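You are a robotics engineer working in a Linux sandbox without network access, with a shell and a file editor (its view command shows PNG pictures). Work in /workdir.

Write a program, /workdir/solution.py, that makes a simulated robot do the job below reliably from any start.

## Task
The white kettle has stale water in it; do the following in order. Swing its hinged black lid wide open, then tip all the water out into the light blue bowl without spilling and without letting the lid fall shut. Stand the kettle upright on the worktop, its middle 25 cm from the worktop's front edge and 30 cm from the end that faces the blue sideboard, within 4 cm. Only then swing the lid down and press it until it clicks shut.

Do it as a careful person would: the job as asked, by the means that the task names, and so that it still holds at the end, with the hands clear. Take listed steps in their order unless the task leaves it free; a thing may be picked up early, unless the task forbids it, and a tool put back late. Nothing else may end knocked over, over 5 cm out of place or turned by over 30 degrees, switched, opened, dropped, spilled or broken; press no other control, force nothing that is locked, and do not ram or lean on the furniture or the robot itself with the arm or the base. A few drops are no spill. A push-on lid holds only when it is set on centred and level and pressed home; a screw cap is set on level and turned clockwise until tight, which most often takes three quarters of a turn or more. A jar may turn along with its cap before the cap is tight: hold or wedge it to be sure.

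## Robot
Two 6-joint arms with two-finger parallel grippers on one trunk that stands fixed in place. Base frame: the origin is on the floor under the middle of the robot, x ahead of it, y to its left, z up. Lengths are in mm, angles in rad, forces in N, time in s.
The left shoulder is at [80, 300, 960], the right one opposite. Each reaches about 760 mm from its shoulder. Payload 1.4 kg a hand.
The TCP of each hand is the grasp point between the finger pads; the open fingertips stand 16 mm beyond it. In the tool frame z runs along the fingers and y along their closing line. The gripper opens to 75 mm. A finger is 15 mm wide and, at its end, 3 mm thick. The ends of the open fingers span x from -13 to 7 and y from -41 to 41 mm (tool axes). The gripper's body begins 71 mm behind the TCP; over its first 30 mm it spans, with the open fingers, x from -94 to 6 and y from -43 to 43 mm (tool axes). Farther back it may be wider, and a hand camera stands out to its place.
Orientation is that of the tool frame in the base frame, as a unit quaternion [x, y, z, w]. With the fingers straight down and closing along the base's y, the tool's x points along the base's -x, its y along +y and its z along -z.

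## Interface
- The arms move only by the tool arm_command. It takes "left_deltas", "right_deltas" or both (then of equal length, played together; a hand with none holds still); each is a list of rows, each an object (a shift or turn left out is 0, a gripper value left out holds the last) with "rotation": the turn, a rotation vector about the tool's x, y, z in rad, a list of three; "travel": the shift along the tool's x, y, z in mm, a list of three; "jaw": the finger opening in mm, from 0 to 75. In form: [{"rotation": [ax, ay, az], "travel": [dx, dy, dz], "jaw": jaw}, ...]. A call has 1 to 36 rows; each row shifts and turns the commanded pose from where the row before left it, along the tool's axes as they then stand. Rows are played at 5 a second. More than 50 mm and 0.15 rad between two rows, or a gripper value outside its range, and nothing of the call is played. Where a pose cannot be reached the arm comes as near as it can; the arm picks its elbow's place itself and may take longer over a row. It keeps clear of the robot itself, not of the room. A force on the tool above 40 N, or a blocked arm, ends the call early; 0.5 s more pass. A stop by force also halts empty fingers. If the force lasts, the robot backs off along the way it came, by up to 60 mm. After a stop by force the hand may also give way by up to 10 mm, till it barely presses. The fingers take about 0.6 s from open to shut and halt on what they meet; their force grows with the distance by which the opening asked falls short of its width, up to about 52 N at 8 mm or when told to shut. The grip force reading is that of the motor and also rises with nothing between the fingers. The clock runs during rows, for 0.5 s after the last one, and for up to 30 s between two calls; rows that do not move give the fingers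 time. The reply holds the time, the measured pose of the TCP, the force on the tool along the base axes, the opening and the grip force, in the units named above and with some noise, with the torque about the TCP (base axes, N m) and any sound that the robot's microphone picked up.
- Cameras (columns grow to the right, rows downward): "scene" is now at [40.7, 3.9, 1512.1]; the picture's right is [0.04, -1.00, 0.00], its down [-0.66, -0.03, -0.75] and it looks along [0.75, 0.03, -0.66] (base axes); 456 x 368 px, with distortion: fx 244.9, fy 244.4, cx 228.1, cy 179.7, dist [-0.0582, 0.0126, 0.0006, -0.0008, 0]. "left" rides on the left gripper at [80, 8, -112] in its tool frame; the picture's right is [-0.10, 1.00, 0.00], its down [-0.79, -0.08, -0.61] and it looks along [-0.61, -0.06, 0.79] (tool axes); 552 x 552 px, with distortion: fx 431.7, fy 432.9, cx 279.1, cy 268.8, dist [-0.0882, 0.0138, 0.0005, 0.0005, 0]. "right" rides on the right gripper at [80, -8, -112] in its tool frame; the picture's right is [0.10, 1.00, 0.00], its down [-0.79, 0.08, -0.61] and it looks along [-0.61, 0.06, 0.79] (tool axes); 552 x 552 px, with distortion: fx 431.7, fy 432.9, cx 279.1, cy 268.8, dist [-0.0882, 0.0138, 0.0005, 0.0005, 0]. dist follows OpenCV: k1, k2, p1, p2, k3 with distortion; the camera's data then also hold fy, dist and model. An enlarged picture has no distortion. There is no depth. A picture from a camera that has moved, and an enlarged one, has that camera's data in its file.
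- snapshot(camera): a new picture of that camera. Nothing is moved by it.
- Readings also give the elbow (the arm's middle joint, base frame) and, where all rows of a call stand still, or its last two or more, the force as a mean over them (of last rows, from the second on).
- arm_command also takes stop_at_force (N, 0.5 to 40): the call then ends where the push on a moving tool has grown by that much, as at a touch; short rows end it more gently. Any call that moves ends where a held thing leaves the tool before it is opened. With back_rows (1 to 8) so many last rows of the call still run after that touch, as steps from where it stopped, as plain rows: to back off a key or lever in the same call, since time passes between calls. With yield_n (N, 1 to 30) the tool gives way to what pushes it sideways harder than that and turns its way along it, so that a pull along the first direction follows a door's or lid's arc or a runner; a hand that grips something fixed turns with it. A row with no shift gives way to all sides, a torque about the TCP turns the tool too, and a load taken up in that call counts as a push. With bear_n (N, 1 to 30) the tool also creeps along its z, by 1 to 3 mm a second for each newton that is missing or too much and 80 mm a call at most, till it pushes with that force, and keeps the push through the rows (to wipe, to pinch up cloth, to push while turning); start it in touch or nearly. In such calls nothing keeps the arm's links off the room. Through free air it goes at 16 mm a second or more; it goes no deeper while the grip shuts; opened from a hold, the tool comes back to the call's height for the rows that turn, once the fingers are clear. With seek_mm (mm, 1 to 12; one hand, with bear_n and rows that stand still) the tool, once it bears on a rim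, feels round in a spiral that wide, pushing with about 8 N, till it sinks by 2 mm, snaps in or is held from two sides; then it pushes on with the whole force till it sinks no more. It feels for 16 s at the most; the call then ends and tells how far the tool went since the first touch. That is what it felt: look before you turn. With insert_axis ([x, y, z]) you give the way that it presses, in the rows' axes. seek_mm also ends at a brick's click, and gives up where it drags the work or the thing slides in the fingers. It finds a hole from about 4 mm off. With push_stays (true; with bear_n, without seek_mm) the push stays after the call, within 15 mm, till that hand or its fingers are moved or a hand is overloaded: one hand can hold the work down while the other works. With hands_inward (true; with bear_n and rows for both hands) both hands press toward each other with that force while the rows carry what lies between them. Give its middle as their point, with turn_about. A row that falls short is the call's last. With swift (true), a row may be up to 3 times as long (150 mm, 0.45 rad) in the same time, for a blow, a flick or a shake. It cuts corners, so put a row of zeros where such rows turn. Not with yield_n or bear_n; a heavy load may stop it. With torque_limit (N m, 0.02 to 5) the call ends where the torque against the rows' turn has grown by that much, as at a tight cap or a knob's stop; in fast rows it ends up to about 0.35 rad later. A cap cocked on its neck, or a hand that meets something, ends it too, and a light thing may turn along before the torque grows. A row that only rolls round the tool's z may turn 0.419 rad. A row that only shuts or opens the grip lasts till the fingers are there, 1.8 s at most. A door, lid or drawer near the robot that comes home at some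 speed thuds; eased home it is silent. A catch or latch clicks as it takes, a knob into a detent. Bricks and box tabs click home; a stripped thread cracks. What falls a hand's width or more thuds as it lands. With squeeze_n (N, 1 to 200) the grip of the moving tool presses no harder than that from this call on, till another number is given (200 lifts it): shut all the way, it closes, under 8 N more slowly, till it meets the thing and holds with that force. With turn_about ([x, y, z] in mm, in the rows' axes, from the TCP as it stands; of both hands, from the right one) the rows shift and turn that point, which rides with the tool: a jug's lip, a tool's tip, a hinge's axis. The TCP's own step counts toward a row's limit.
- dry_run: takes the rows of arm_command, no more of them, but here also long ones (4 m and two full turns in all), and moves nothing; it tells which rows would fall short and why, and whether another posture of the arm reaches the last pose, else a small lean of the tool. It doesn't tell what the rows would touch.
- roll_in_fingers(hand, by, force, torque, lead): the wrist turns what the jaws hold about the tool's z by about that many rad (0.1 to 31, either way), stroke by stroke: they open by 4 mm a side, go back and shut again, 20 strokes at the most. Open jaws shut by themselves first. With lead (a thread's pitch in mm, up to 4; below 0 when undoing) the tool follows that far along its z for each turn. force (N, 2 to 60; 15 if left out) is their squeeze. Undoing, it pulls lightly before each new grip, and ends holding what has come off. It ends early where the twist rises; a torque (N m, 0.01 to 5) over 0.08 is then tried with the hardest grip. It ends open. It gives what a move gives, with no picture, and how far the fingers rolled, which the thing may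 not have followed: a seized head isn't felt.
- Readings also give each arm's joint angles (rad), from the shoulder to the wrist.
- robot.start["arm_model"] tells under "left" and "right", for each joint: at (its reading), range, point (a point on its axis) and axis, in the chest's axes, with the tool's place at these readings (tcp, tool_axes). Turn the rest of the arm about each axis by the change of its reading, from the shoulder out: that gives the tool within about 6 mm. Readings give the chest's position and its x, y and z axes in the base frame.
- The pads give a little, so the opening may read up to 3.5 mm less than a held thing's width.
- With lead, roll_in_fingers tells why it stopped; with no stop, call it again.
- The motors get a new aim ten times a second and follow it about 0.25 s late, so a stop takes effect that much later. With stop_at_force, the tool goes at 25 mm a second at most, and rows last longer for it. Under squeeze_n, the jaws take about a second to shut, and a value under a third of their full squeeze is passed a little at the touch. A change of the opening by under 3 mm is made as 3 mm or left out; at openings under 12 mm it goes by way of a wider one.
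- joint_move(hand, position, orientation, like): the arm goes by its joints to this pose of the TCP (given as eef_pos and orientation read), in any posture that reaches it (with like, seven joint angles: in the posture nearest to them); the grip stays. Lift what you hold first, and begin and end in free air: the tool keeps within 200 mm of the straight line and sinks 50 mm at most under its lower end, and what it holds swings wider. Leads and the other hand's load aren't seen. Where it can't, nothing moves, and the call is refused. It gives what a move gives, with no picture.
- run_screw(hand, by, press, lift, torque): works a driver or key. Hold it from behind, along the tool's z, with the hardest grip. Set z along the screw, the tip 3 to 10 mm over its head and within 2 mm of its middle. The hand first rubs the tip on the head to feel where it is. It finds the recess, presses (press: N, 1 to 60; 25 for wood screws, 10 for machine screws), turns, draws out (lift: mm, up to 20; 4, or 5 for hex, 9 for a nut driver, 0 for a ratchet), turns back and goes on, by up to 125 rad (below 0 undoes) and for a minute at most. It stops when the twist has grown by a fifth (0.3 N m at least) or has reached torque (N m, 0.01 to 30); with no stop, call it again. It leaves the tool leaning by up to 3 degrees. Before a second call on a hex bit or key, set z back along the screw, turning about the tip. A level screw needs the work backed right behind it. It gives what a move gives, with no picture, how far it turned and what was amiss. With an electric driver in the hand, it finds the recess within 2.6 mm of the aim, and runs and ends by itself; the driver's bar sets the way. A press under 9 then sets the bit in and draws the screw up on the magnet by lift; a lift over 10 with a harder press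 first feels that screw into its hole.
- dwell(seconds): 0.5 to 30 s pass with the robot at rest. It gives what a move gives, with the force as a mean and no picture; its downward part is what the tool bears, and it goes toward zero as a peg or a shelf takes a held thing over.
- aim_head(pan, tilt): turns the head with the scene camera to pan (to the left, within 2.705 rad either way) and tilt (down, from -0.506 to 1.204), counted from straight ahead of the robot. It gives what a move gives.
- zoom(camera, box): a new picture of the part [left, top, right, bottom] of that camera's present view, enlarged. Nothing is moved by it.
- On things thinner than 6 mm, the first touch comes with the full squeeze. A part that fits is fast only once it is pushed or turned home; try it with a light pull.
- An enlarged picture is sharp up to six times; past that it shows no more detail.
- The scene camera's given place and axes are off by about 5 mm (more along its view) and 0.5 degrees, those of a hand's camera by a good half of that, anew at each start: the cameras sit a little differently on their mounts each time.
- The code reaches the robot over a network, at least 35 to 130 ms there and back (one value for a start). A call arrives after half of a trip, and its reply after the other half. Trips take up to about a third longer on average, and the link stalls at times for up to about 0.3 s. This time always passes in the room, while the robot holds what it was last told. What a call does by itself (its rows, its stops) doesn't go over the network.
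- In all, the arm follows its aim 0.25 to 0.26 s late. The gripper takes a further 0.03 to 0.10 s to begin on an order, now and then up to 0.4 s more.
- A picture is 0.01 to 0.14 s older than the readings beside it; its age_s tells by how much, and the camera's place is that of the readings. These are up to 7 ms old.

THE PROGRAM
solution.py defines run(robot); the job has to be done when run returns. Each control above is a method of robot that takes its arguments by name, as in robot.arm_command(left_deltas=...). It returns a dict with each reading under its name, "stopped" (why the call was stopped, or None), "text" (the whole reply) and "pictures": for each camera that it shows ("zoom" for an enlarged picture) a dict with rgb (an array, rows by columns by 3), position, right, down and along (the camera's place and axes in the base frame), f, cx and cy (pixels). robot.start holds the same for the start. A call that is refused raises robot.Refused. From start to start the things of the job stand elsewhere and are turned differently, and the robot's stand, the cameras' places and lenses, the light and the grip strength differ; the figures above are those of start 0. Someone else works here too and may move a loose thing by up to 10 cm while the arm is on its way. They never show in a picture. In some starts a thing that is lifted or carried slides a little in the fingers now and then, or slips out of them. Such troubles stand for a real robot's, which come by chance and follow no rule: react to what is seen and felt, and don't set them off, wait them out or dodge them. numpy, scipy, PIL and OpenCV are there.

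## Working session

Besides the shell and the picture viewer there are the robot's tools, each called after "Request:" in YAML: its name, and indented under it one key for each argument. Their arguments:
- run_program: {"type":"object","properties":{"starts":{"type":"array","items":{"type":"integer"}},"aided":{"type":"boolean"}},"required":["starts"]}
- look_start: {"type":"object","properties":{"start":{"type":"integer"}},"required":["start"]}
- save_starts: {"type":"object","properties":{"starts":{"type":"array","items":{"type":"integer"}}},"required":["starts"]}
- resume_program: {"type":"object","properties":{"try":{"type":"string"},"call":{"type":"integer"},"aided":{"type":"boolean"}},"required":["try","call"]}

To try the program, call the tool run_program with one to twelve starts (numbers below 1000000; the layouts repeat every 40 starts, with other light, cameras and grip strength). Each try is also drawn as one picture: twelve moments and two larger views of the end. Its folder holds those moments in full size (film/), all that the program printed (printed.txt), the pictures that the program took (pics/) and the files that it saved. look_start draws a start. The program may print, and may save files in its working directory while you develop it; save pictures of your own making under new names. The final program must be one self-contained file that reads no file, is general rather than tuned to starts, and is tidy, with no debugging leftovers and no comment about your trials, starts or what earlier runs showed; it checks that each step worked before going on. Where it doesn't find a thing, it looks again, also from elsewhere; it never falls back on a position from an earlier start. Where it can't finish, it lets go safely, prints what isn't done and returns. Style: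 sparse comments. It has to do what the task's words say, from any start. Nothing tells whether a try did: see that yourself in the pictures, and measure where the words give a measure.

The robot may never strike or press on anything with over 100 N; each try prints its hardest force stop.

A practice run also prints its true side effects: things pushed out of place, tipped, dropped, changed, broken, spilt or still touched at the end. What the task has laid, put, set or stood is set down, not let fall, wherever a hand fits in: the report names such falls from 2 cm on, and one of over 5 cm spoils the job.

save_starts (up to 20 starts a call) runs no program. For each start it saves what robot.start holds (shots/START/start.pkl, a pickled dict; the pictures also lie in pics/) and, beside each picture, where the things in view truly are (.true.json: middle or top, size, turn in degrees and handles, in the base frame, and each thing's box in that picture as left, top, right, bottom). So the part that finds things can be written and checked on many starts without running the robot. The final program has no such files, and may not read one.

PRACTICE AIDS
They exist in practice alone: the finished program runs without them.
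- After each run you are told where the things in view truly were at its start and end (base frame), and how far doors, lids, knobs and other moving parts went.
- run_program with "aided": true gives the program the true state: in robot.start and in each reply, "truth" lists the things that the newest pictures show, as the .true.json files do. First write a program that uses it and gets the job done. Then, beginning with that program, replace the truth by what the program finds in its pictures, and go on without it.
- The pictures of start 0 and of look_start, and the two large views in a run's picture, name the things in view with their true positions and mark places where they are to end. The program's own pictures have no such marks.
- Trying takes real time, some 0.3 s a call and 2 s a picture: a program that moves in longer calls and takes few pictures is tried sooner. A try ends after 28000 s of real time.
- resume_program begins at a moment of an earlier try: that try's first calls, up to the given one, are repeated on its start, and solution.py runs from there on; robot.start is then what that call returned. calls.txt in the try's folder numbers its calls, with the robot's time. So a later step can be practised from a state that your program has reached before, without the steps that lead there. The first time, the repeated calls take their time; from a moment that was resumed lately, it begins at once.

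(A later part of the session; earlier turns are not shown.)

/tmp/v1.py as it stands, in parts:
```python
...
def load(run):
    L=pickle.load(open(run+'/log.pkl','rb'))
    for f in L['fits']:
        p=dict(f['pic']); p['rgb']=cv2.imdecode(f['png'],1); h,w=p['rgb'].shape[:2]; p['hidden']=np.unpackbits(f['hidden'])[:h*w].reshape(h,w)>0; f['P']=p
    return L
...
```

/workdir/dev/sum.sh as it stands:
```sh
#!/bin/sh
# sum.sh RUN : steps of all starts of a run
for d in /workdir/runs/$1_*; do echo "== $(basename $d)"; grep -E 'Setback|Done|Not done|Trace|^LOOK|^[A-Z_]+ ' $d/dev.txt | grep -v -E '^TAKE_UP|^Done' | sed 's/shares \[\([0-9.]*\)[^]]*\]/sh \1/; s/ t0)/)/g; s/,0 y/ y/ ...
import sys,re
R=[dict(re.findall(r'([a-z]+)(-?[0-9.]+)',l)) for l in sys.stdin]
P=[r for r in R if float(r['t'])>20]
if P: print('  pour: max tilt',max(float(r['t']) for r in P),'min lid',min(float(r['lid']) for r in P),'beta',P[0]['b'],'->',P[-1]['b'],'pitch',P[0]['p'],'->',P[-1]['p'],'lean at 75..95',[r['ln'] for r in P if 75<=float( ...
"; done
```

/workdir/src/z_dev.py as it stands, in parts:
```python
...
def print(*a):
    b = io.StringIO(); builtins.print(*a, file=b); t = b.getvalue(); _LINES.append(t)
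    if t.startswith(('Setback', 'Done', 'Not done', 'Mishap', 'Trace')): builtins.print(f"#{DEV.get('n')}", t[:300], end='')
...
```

```bash
cd /workdir; awk '/^POUR/{p=1} p' runs/033_start1030/dev.txt | grep -E 'watch|stance|Setback|find_bowl|^[A-Z]' | cut -c1-150 | head -50; awk '/^POUR/{p=1} p' runs/033_start1030/dev.txt | grep -E '^   #' | sed -n 30,140p | cut -c1-100 | awk 'NR%4==0'
```

```text
POUR 
TAKE_UP 
  watch K(623,147,0 y-125 t0) lip-bowl [103. 431. 196.] shares [0.62] ls 0.55 moved [-2 -1  0][0 0 1] 
  watch K(617,152,30 y-123 t1) lip-bowl [ 98. 436. 226.] shares [0.71] ls 0.67 moved [-5  4 -5][0 1 1] 
  watch K(590,96,126 y-125 t1) lip-bowl [ 73. 383. 321.] shares [0.72] ls 0.73 moved [ 0  3 -2][0 0 0] 
  stance [65.  0.  4. 20.] mark 2.63
  watch K(563,-52,139 y-122 t7) lip-bowl [ 51. 254. 324.] shares [0.76] ls 0.72 moved [ 1 -1 -1][0 1 0] 
  watch K(534,-199,144 y-120 t13) lip-bowl [ 28. 127. 317.] shares [0.7] ls 0.58 moved [ 5 -2  1][ 1  0 -1] 
  watch K(498,-342,151 y-116 t19) lip-bowl [ -5.   2. 309.] shares [0.69] ls 0.60 moved [3 0 2][ 1  0 -1] 
  find_bowl [ 566. -220.] score 0.84 
  stance [75.  0.  4. 34.] mark 2.33
  watch K(516,-386,119 y-105 t33) lip-bowl [ -4.   3. 238.] shares [0.69] ls 0.57 moved [0 2 1][0 0 0] 
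  find_bowl [ 566. -220.] score 0.87 
  stance [85.  4.  4. 48.] mark 2.36
  watch K(545,-419,106 y-100 t48) lip-bowl [ -0.  -0. 178.] shares [0.66] ls 0.63 moved [-3  3  0][0 1 1] 
  find_bowl [ 566. -220.] score 0.85 
  stance [90. 22.  4. 60.] mark 3.58
  watch K(555,-432,114 y-124 t59) lip-bowl [ 19.  -5. 147.] shares [0.65] ls 0.66 moved [-8  4 -3][1 3 0] 
  find_bowl [ 566. -220.] score 0.83 
  stance [95. 29.  4. 70.] mark 3.63
  watch K(568,-437,133 y-138 t69) lip-bowl [ 26.  -6. 135.] shares [0.67] ls 0.63 moved [-12   3  -3][ 1  6 -1] 
  find_bowl [ 566. -220.] score 0.84 
  stance [100.  31.   4.  79.] mark 1.95
  watch K(578,-436,140 y-142 t77) lip-bowl [ 16.  -6. 112.] shares [0.65, 0.6, 0.6] ls 0.38 moved [-25   3  -9][ 1 10 -1] 
  find_bowl [ 566. -220.] score 0.80 
  stance [100.  26.   4.  87.] mark 1.10
  watch K(581,-441,162 y-172 t89) lip-bowl [ 22. -22.  89.] shares [0.76, 0.31] ls 0.10 moved [-12 -13 -13][-3  5 -4] 
  stance [100.  24.   4.  70.] mark 0.94
  watch K(602,-441,134 y-134 t71) lip-bowl [ 33.  -9. 129.] shares [0.79] ls 0.78 moved [ 1 -3 -2][-1  0  0] 
  stance [100.   4.   4.  48.] mark 3.00
  watch K(597,-415,100 y-84 t45) lip-bowl [ -2.  -1. 180.] shares [0.67] ls 0.59 moved [-5  2  6][2 1 1] 
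  stance [100.   0.   4.  20.] mark 2.16
  watch K(596,-368,144 y-82 t22) lip-bowl [  4.  -3. 296.] shares [0.64] ls 0.50 moved [ 7 -4 -8][-1 -1 -1] 
Setback: the lid has fallen shut.
STAND_DOWN (664,160,0 y-90 t0) 
  watch K(597,-210,137 y-86 t15) lip-bowl [ 23. 139. 305.] shares [0.68] ls 0.62 moved [ 8 -2 -7][-1  2 -2] 
  watch K(597,-44,138 y-87 t8) lip-bowl [ 23. 283. 321.] shares [0.77] ls 0.62 moved [1 0 0][-1  0  0] 
  watch K(602,122,136 y-90 t1) lip-bowl [ 33. 425. 332.] shares [0.75] ls 0.67 moved [ 0  3 -2][-1  0  0] 
  watch K(664,163,36 y-90 t0) lip-bowl [ 96. 464. 232.] shares [0.73] ls 0.65 moved [-2  3 -2][0 0 0] 
  watch K(664,160,12 y-90 t1) lip-bowl [ 99. 462. 207.] shares [0.72] ls 0.61 moved [ 0  0 -2][0 0 0] 
  find_bowl [ 568. -219.] score 0.51 
LOOK K(661,160,0 y-90 t0) lid 0 shares [0.8, 0.55, 0.54] goal [684. 160.] off 36 ready 0.01 
TWIST left(631,160,0 y-90 t0)
  find_bowl [ 568. -219.] score 0.50 
LOOK K(633,166,0 y-90 t0) lid 0 shares [0.82, 0.58, 0.57] goal [684. 160.] off 56 ready 0.84 
OPEN_LID 
  find_bowl [ 568. -218.] score 0.50 
LOOK K(634,166,0 y-91 t0) lid 0 shares [0.6, 0.6, 0.59] goal [684. 160.] off 55 ready 0.81 
OPEN_LID 
Setback: the kettle does not show where it was expected.
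   #78 t129 r 0r p[ 533  -78 1146] e[-1 -1  2][0 0 0] ld1.07 lag110 F[ 7  6 -5] w19.9 g50
   #82 t132 r 0r p[ 525 -141 1155] e[ 0 -2  3][0 0 0] ld1.09 lag107 F[ 8  6 -5] w19.9 g50
   #87 t136 r 0r p[ 518 -202 1164] e[ 0 -1  4][ 0 -1  0] ld1.07 lag104 F[ 9  5 -4] w19.9 g50
   #91 t140 r 0r p[ 511 -262 1169] e[1 0 1][0 0 0] ld1.06 lag106 F[  2   1 -10] w19.9 g50
   #96 t144 r 0r p[ 502 -323 1175] e[ 0 -1 -1][0 0 0] ld1.05 lag107 F[ 5  1 -7] w19.9 g50
   #100 t147 r 0r p[ 493 -384 1177] e[-2 -1 -6][0 1 0] ld1.07 lag110 F[ -5   2 -18] w19.9 g50
   #106 t151 r 0r p[ 490 -430 1188] e[-3  1  1][0 0 0] ld1.10 lag98 F[ -4   3 -16] w19.9 g50
   #110 t155 r 0r p[ 508 -438 1179] e[-2  1 -2][0 0 0] ld1.12 lag98 F[ -9   4 -20] w19.9 g50
   #114 t158 r 0r p[ 528 -442 1175] e[0 0 1][0 0 0] ld1.13 lag95 F[ -6   2 -16] w19.9 g50
   #120 t162 r 0r p[ 544 -443 1174] e[-1 -1  3][0 0 0] ld1.14 lag95 F[-1 -1 -8] w19.9 g50
   #124 t166 r 0r p[ 560 -437 1171] e[-1  0  4][0 0 0] ld1.13 lag94 F[ -5  -1 -11] w19.9 g50
   #130 t170 r 0r p[ 555 -433 1171] e[ 3  0 -3][0 0 0] ld1.12 lag117 F[10 -3 -3] w19.9 g50
   #134 t174 r 0r p[ 545 -424 1180] e[1 0 0][0 0 0] ld1.13 lag123 F[ 7 -2 -5] w19.9 g50
   #140 t178 r 0r p[ 539 -417 1184] e[0 0 0][0 0 0] ld1.13 lag126 F[ 6 -2 -4] w19.9 g49
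   #144 t181 r 0r p[ 538 -413 1190] e[-1 -1  3][0 0 0] ld1.13 lag126 F[ 6 -1 -7] w19.9 g50
   #148 t185 r 0r p[ 538 -407 1193] e[-1 -1  3][ 0 -1  0] ld1.12 lag125 F[ 9 -2 -6] w19.9 g50
   #154 t189 r 0r p[ 535 -400 1198] e[-4  0  6][ 0 -1 -1] ld1.10 lag116 F[-1 -1 -6] w19.9 g50
   #158 t193 r 0r p[ 539 -394 1198] e[-2  1  3][0 0 0] ld1.10 lag116 F[ 0  0 -7] w19.9 g50
   #162 t196 r 0r p[ 543 -389 1198] e[-1 -1  1][0 0 0] ld1.09 lag117 F[ 0  0 -7] w19.9 g50
   #166 t199 r 0r p[ 544 -382 1201] e[-1 -1  1][0 0 0] ld1.09 lag117 F[ 0  0 -6] w19.8 g51
   #172 t209 r 0r p[ 544 -374 1208] e[0 0 1][ 0 -1  0] ld1.11 lag112 F[-1  0 -5] w19.8 g50
   #176 t213 r 0r p[ 546 -367 1208] e[-1  1 -3][0 0 0] ld1.06 lag115 F[ -3   0 -10] w19.8 g50
   #180 t216 r 0r p[ 552 -360 1203] e[  3   0 -11][0 1 0] ld1.03 lag131 F[  0  -1 -14] w19.8 g50
   #185 t220 r 0r p[ 549 -367 1218] e[-3  1  4][0 0 0] ld1.07 lag118 F[-10   2 -11] w19.8 g50
   #189 t224 r 0r p[ 557 -391 1211] e[-2  0  4][-1 -1  0] ld1.09 lag115 F[-5  2 -9] w19.8 g50
   #194 t228 r 0r p[ 568 -410 1199] e[0 0 0][0 0 0] ld1.05 lag117 F[ -3   1 -10] w19.8 g50
   #198 t231 r 0r p[ 585 -423 1193] e[0 0 1][0 0 0] ld1.05 lag119 F[ -4   1 -13] w19.8 g50
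```

```bash
tail -n +5 /tmp/bash_jobs.1000/5c338b140eed/stdout; cat /tmp/bash_jobs.1000/5c338b140eed/stderr
```

```text
3 med {'lo': 0.31, 'ls': 0.42, 'ho': 0.45, 'hs': 0.34, 'w': 0.32} {'R': 59.3, 'cut': 43.8, 'zc': 208.8, 'drop': 8.1, 'zb': 195.6, 'rb': 52.2, 'kx': -15.4, 'kr': 11.8, 'k0': 218.7, 'k1': 225.2, 'k2': 228.8, 'sr': 5.3, 's1': 216.1, 'hz0': 176.5, 'hx1': 119.0, 'hz1': 183.7, 'hx2': 129.2, 'hz2': 47.7, 'hz3': 33.1, 'blur': 21.3, 'tr': 11.4, 'rr': 78.6, 'gx': 58.9, 'gz': 198.2, 'lx': -1.8, 'zu': 192.9}
4 med {'lo': 0.28, 'ls': 0.38, 'ho': 0.4, 'hs': 0.28, 'w': 0.26} {'R': 59.3, 'cut': 43.6, 'zc': 208.4, 'drop': 7.9, 'zb': 195.2, 'rb': 52.3, 'kx': -14.9, 'kr': 11.8, 'k0': 218.3, 'k1': 225.0, 'k2': 228.3, 'sr': 5.3, 's1': 215.6, 'hz0': 176.2, 'hx1': 119.3, 'hz1': 183.4, 'hx2': 129.4, 'hz2': 47.4, 'hz3': 33.0, 'blur': 21.3, 'tr': 11.4, 'rr': 78.8, 'gx': 59.5, 'gz': 198.1, 'lx': -1.4, 'zu': 192.5}
5 med {'lo': 0.26, 'ls': 0.37, 'ho': 0.36, 'hs': 0.26, 'w': 0.25} {'R': 59.2, 'cut': 43.3, 'zc': 208.3, 'drop': 7.8, 'zb': 195.2, 'rb': 52.5, 'kx': -14.5, 'kr': 11.7, 'k0': 218.2, 'k1': 224.9, 'k2': 228.2, 'sr': 5.3, 's1': 215.6, 'hz0': 176.2, 'hx1': 119.7, 'hz1': 183.4, 'hx2': 129.4, 'hz2': 47.2, 'hz3': 32.9, 'blur': 21.3, 'tr': 11.4, 'rr': 78.8, 'gx': 60.1, 'gz': 198.1, 'lx': -1.1, 'zu': 192.5}
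6 med {'lo': 0.23, 'ls': 0.35, 'ho': 0.34, 'hs': 0.26, 'w': 0.22} {'R': 59.2, 'cut': 43.1, 'zc': 208.3, 'drop': 7.8, 'zb': 195.3, 'rb': 52.3, 'kx': -14.1, 'kr': 11.7, 'k0': 218.2, 'k1': 224.9, 'k2': 228.2, 'sr': 5.4, 's1': 215.7, 'hz0': 176.2, 'hx1': 119.9, 'hz1': 183.3, 'hx2': 129.5, 'hz2': 47.1, 'hz3': 32.9, 'blur': 21.3, 'tr': 11.4, 'rr': 78.8, 'gx': 60.5, 'gz': 198.2, 'lx': -1.0, 'zu': 192.1}
032_start20 tilt [-0.2 -0.3  0.7] [ 5.4  1.2 -4. ]
032_start26 tilt [-0.1 -0.4 -0.1] [0.2 0.1 1.4]
032_start42 tilt [-0.3 -0.   0.3] [ 2.6  0.7 -2.3]
032_start44 tilt [-0.  -0.2 -0. ] [0.2 0.4 1.2]
032_start49 tilt [ 0.5 -0.3 -0.1] [-2.5  1.3  4.3]
032_start76 tilt [ 0.1 -0.3 -0. ] [-0.3  0.6  2. ]
032_start78 tilt [-0.1 -0.2  0.1] [0.5 0.2 0.9]
032_start79 tilt [0.3 0.  1.7] [ 7.7  4.2 -8.2]
033_start1008 tilt [ 0.6 -0.1  0.2] [ 2.4  1.7 -1. ]
033_start1012 tilt [0.5 0.1 1.7] [ 10.4   4.5 -11.3]
033_start1015 tilt [-0.4 -0.1 -0. ] [ 1.7  0.  -0.7]
033_start1019 tilt [ 0.1 -0.1 -0.1] [-0.4  0.4  1.6]
033_start1022 tilt [ 0.2 -0.1 -0.3] [-1.7  0.6  3.3]
033_start1024 tilt [ 0.2 -0.4 -0.4] [-2.2  0.4  5.2]
033_start1027 tilt [ 0.  -0.   0.7] [ 3.6  0.4 -3.2]
033_start1028 tilt [ 0.6  0.1 -0.4] [-1.7  0.7  3.1]
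033_start1029 tilt [ 0.  -0.2 -0.1] [-0.5  0.3  2.3]
033_start1030 tilt [0.7 0.1 1.2] [-0.6  3.7  0.8]
033_start1031 tilt [ 0.2 -0.   1.4] [ 6.1  2.9 -4.9]
033_start1032 tilt [-0.  -0.2  1.4] [ 7.2  1.6 -8. ]

real	19m1.693s
user	16m59.127s
sys	2m2.240s
```

View /workdir/view/a.png

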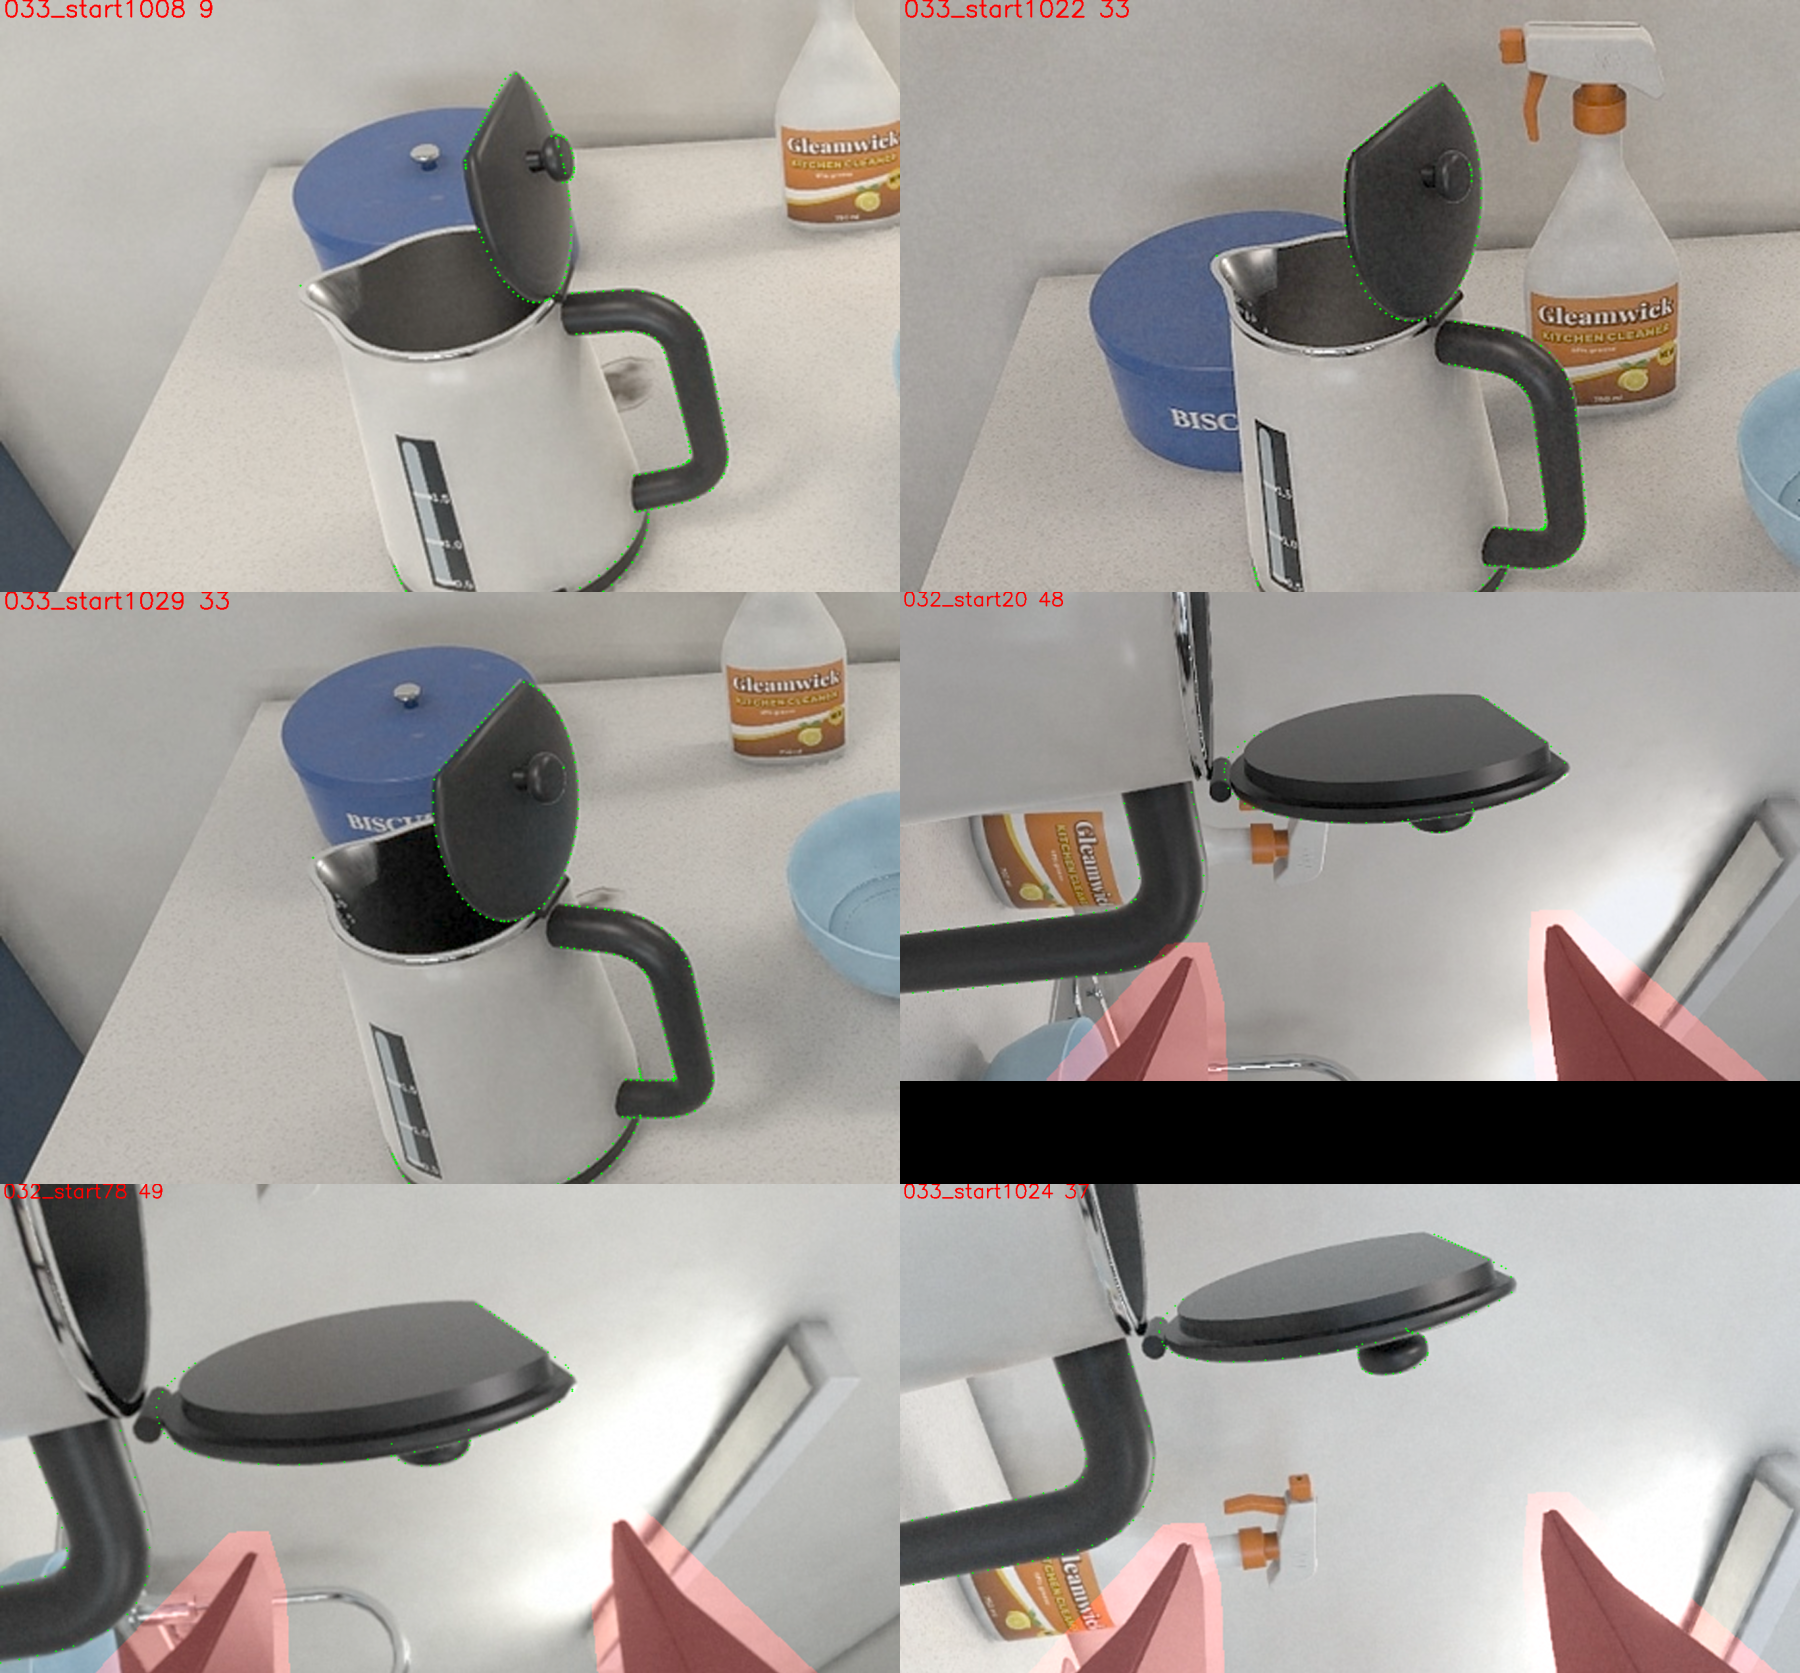

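```bash
cd /workdir; for d in runs/03[123]_*; do echo $(basename $d) $(grep -m1 find_worktop $d/dev.txt) $(grep -m1 -o 'goal \[[^]]*\]' $d/dev.txt); done; python3 - <<'E'
import json
for s in (8,30,36,20):
    t=json.load(open(f'/workdir/shots/{s}/pics/000_scene.true.json'))
    t=t.get('things',t) if isinstance(t,dict) else t
    print(s,[(x['name'],x.get('centre',x.get('top')),x.get('size'),x.get('yaw')) for x in t if 'kettle' not in x['name']])
E
```

```text
031_start16 find_worktop [421. 449.] score 0.80 0.0 goal [671. 149.]
031_start20 find_worktop [476. 446.] score 0.73 0.5 goal [729. 148.]
031_start25 find_worktop [467. 485.] score 0.73 0.5 goal [719. 187.]
031_start26 find_worktop [442. 453.] score 0.75 0.0 goal [692. 153.]
031_start35 find_worktop [468. 396.] score 0.71 1.0 goal [723. 100.]
031_start7 find_worktop [426. 457.] score 0.76 0.0 goal [676. 157.]
032_start20 find_worktop [476. 446.] score 0.73 0.5 goal [729. 148.]
032_start26 find_worktop [442. 454.] score 0.75 0.0 goal [692. 154.]
032_start42 find_worktop [473. 449.] score 0.74 0.5 goal [726. 151.]
032_start44 find_worktop [426. 458.] score 0.70 0.5 goal [679. 160.]
032_start49 find_worktop [432. 360.] score 0.74 0.0 goal [682. 60.]
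032_start76 find_worktop [483. 509.] score 0.74 0.5 goal [735. 211.]
032_start78 find_worktop [487. 406.] score 0.71 0.0 goal [737. 106.]
032_start79 find_worktop [424. 398.] score 0.68 0.0 goal [674. 98.]
033_start1008 find_worktop [478. 469.] score 0.70 0.5 goal [731. 171.]
033_start1012 find_worktop [423. 444.] score 0.69 0.0 goal [673. 144.]
033_start1015 find_worktop [426. 442.] score 0.74 0.5 goal [679. 144.]
033_start1019 find_worktop [428. 409.] score 0.67 0.0 goal [678. 109.]
033_start1022 find_worktop [429. 355.] score 0.68 0.0 goal [679. 55.]
033_start1024 find_worktop [430. 400.] score 0.60 0.0 goal [680. 100.]
033_start1027 find_worktop [476. 402.] score 0.68 0.5 goal [729. 104.]
033_start1028 find_worktop [485. 468.] score 0.69 0.0 goal [735. 168.]
033_start1029 find_worktop [434. 457.] score 0.70 0.5 goal [687. 159.]
033_start1030 find_worktop [437. 462.] score 0.71 -0.5 goal [684. 160.]
033_start1031 find_worktop [472. 453.] score 0.68 -0.5 goal [719. 151.]
033_start1032 find_worktop [470. 386.] score 0.66 0.0 goal [720. 86.]
8 [('bowl', [654.0, -160.0, 951.0], [180.0, 175.0, 82.0], -162.0), ('left sink counter worktop', [788.0, 73.0, 910.0], [747.0, 596.0], -90.0), ('sink counter cupboard door', [527.0, 128.0, 515.0], None, None)]
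30 [('bowl', [566.0, -222.0, 951.0], [180.0, 175.0, 82.0], -59.0), ('left sink counter worktop', [738.0, 73.0, 910.0], [747.0, 596.0], -90.0), ('sink counter cupboard door', [477.0, 128.0, 515.0], None, None)]
36 [('bowl', [774.0, -199.0, 951.0], [180.0, 175.0, 82.0], 93.0), ('sink counter cupboard door', [527.0, 178.0, 515.0], None, None)]
20 [('bowl', [740.0, -222.0, 951.0], [180.0, 175.0, 82.0], 49.0), ('sink counter cupboard door', [527.0, 128.0, 515.0], None, None)]
```

```bash
cd /workdir; (dev/sum.sh 031; dev/sum.sh 032) | grep -E '^==|pour:' | paste - - | cut -c1-200; for d in runs/03[123]_*; do echo -n "$(basename $d | cut -c10-):$(grep -E ' r 0r' $d/dev.txt | head -3 | tail -1 | grep -o ' g[0-9]*') "; done; echo; grep '| z' runs/032_start79/dev.txt | awk -F'|' '{split($1,a," "); print a[2], $2}' | awk 'NR%3==0' | sed -n 18,70p
```

```text
== 031_start16	  pour: max tilt 108.0 min lid 80.9 beta 21 -> 12 pitch 15 -> 7 lean at 75..95 ['-26', '-27', '-29', '-29', '-30', '-30']
== 031_start20	== 031_start25
  pour: max tilt 108.0 min lid 80.9 beta 21 -> 15 pitch 14 -> 12 lean at 75..95 ['-31', '-31', '-30', '-31', '-30', '-29']	== 031_start26
  pour: max tilt 108.0 min lid 80.9 beta 19 -> 9 pitch 13 -> 6 lean at 75..95 ['-25', '-27', '-28', '-29', '-31', '-29']	== 031_start35
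  pour: max tilt 108.0 min lid 80.8 beta 21 -> 4 pitch 14 -> 5 lean at 75..95 ['-25', '-27', '-23', '-27', '-30', '-30', '-30']	== 031_start7
  pour: max tilt 108.0 min lid 80.9 beta 21 -> 14 pitch 15 -> 8 lean at 75..95 ['-27', '-27', '-29', '-29', '-30', '-30']	== 032_start20
  pour: max tilt 108.0 min lid 80.9 beta 23 -> 18 pitch 14 -> 12 lean at 75..95 ['-29', '-29', '-30', '-31', '-31', '-29', '-29']	== 032_start26
  pour: max tilt 108.0 min lid 80.9 beta 19 -> 9 pitch 13 -> 6 lean at 75..95 ['-25', '-27', '-29', '-29', '-31', '-30']	== 032_start42
  pour: max tilt 108.0 min lid 80.9 beta 18 -> 10 pitch 12 -> 5 lean at 75..95 ['-25', '-27', '-29', '-29', '-31', '-30']	== 032_start44
  pour: max tilt 109.0 min lid 80.6 beta 22 -> 5 pitch 12 -> 4 lean at 75..95 ['-25', '-26', '-24', '-24', '-26', '-26', '-28']	== 032_start49
  pour: max tilt 111.0 min lid 80.9 beta 21 -> 17 pitch 14 -> 11 lean at 75..95 ['-29', '-29', '-30', '-30', '-30', '-30']	== 032_start76
  pour: max tilt 108.0 min lid 80.9 beta 20 -> 17 pitch 11 -> 10 lean at 75..95 ['-28', '-30', '-30', '-30', '-28', '-26']	== 032_start78
  pour: max tilt 108.0 min lid 80.8 beta 20 -> 4 pitch 11 -> 1 lean at 75..95 ['-24', '-26', '-25', '-25', '-28', '-30', '-29']	== 032_start79
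  pour: max tilt 108.0 min lid 80.6 beta 19 -> -4 pitch 11 -> 1 lean at 75..95 ['-25', '-22', '-24', '-22', '-23', '-25']	
16: g50 20: g0 25: g58 26: g54 35: g58 7: g58 20: g59 26: g54 42: g56 44: g54 49: g55 76: g57 78: g54 79: g51 1008: g0 1012: g53 1015: g52 1019: g56 1022: g56 1024: g50 1027: g51 1028: g54 1029: g59 1030: g50 1031: g51 1032: g56 
t259  z94 t4 ln39 lid81.8 b20 p12
t262  z138 t3 ln45 lid81.8 b20 p12
t265  z133 t5 ln28 lid81.8 b20 p12
t268  z135 t7 ln25 lid81.8 b20 p11
t270  z138 t8 ln21 lid81.7 b20 p11
t273  z141 t9 ln17 lid81.7 b20 p11
t276  z144 t11 ln13 lid81.7 b20 p11
t278  z146 t12 ln11 lid81.7 b19 p11
t280  z142 t14 ln12 lid81.6 b19 p11
t283  z161 t14 ln5 lid81.6 b19 p11
t286  z157 t16 ln4 lid81.6 b19 p11
t288  z157 t18 ln6 lid81.5 b19 p11
t292  z155 t21 ln2 lid81.5 b19 p11
t294  z137 t27 ln2 lid81.4 b19 p11
t297  z129 t33 ln1 lid81.3 b19 p11
t300  z124 t38 ln-1 lid81.2 b18 p12
t302  z110 t44 ln-2 lid81.1 b18 p12
t305  z99 t49 ln-4 lid81.1 b18 p12
t308  z112 t53 ln-10 lid81.0 b18 p12
t310  z118 t57 ln-15 lid81.0 b17 p12
t313  z122 t61 ln-17 lid80.9 b14 p9
t316  z125 t62 ln-18 lid80.9 b12 p7
t319  z130 t65 ln-19 lid80.9 b10 p6
t321  z132 t67 ln-20 lid80.9 b9 p5
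t324  z136 t69 ln-22 lid80.9 b9 p5
t327  z147 t71 ln-24 lid80.9 b8 p4
t329  z148 t73 ln-25 lid80.9 b6 p3
t332  z148 t75 ln-25 lid80.9 b6 p3
t334  z153 t78 ln-26 lid80.9 b6 p3
t337  z157 t80 ln-23 lid80.7 b0 p2
t339  z160 t83 ln-24 lid80.7 b0 p2
t342  z162 t85 ln-24 lid80.7 b0 p3
t345  z165 t87 ln-24 lid80.7 b0 p2
t347  z176 t89 ln-22 lid80.6 b-6 p2
t350  z186 t93 ln-22 lid80.6 b-5 p2
t352  z198 t95 ln-23 lid80.6 b-5 p2
t355  z215 t98 ln-26 lid80.6 b-5 p2
t357  z217 t100 ln-24 lid80.7 b-5 p2
t360  z222 t102 ln-24 lid80.7 b-5 p3
t363  z233 t105 ln-25 lid80.8 b-5 p3
t365  z233 t107 ln-22 lid80.9 b-5 p3
t372  z229 t105 ln-23 lid81.0 b-5 p3
t374  z211 t99 ln-25 lid81.0 b-5 p3
t377  z193 t92 ln-25 lid81.0 b-5 p2
t380  z172 t84 ln-25 lid80.9 b-6 p2
t382  z155 t78 ln-24 lid80.9 b-6 p2
t385  z136 t70 ln-24 lid80.9 b-5 p2
t388  z133 t66 ln-19 lid80.9 b-5 p1
t390  z124 t61 ln-14 lid80.9 b-5 p1
t393  z114 t56 ln-10 lid80.9 b-5 p1
t395  z107 t51 ln-5 lid80.9 b-5 p1
t398  z109 t44 ln-2 lid81.0 b-5 p1
t401  z114 t37 ln-0 lid81.0 b-4 p1
```

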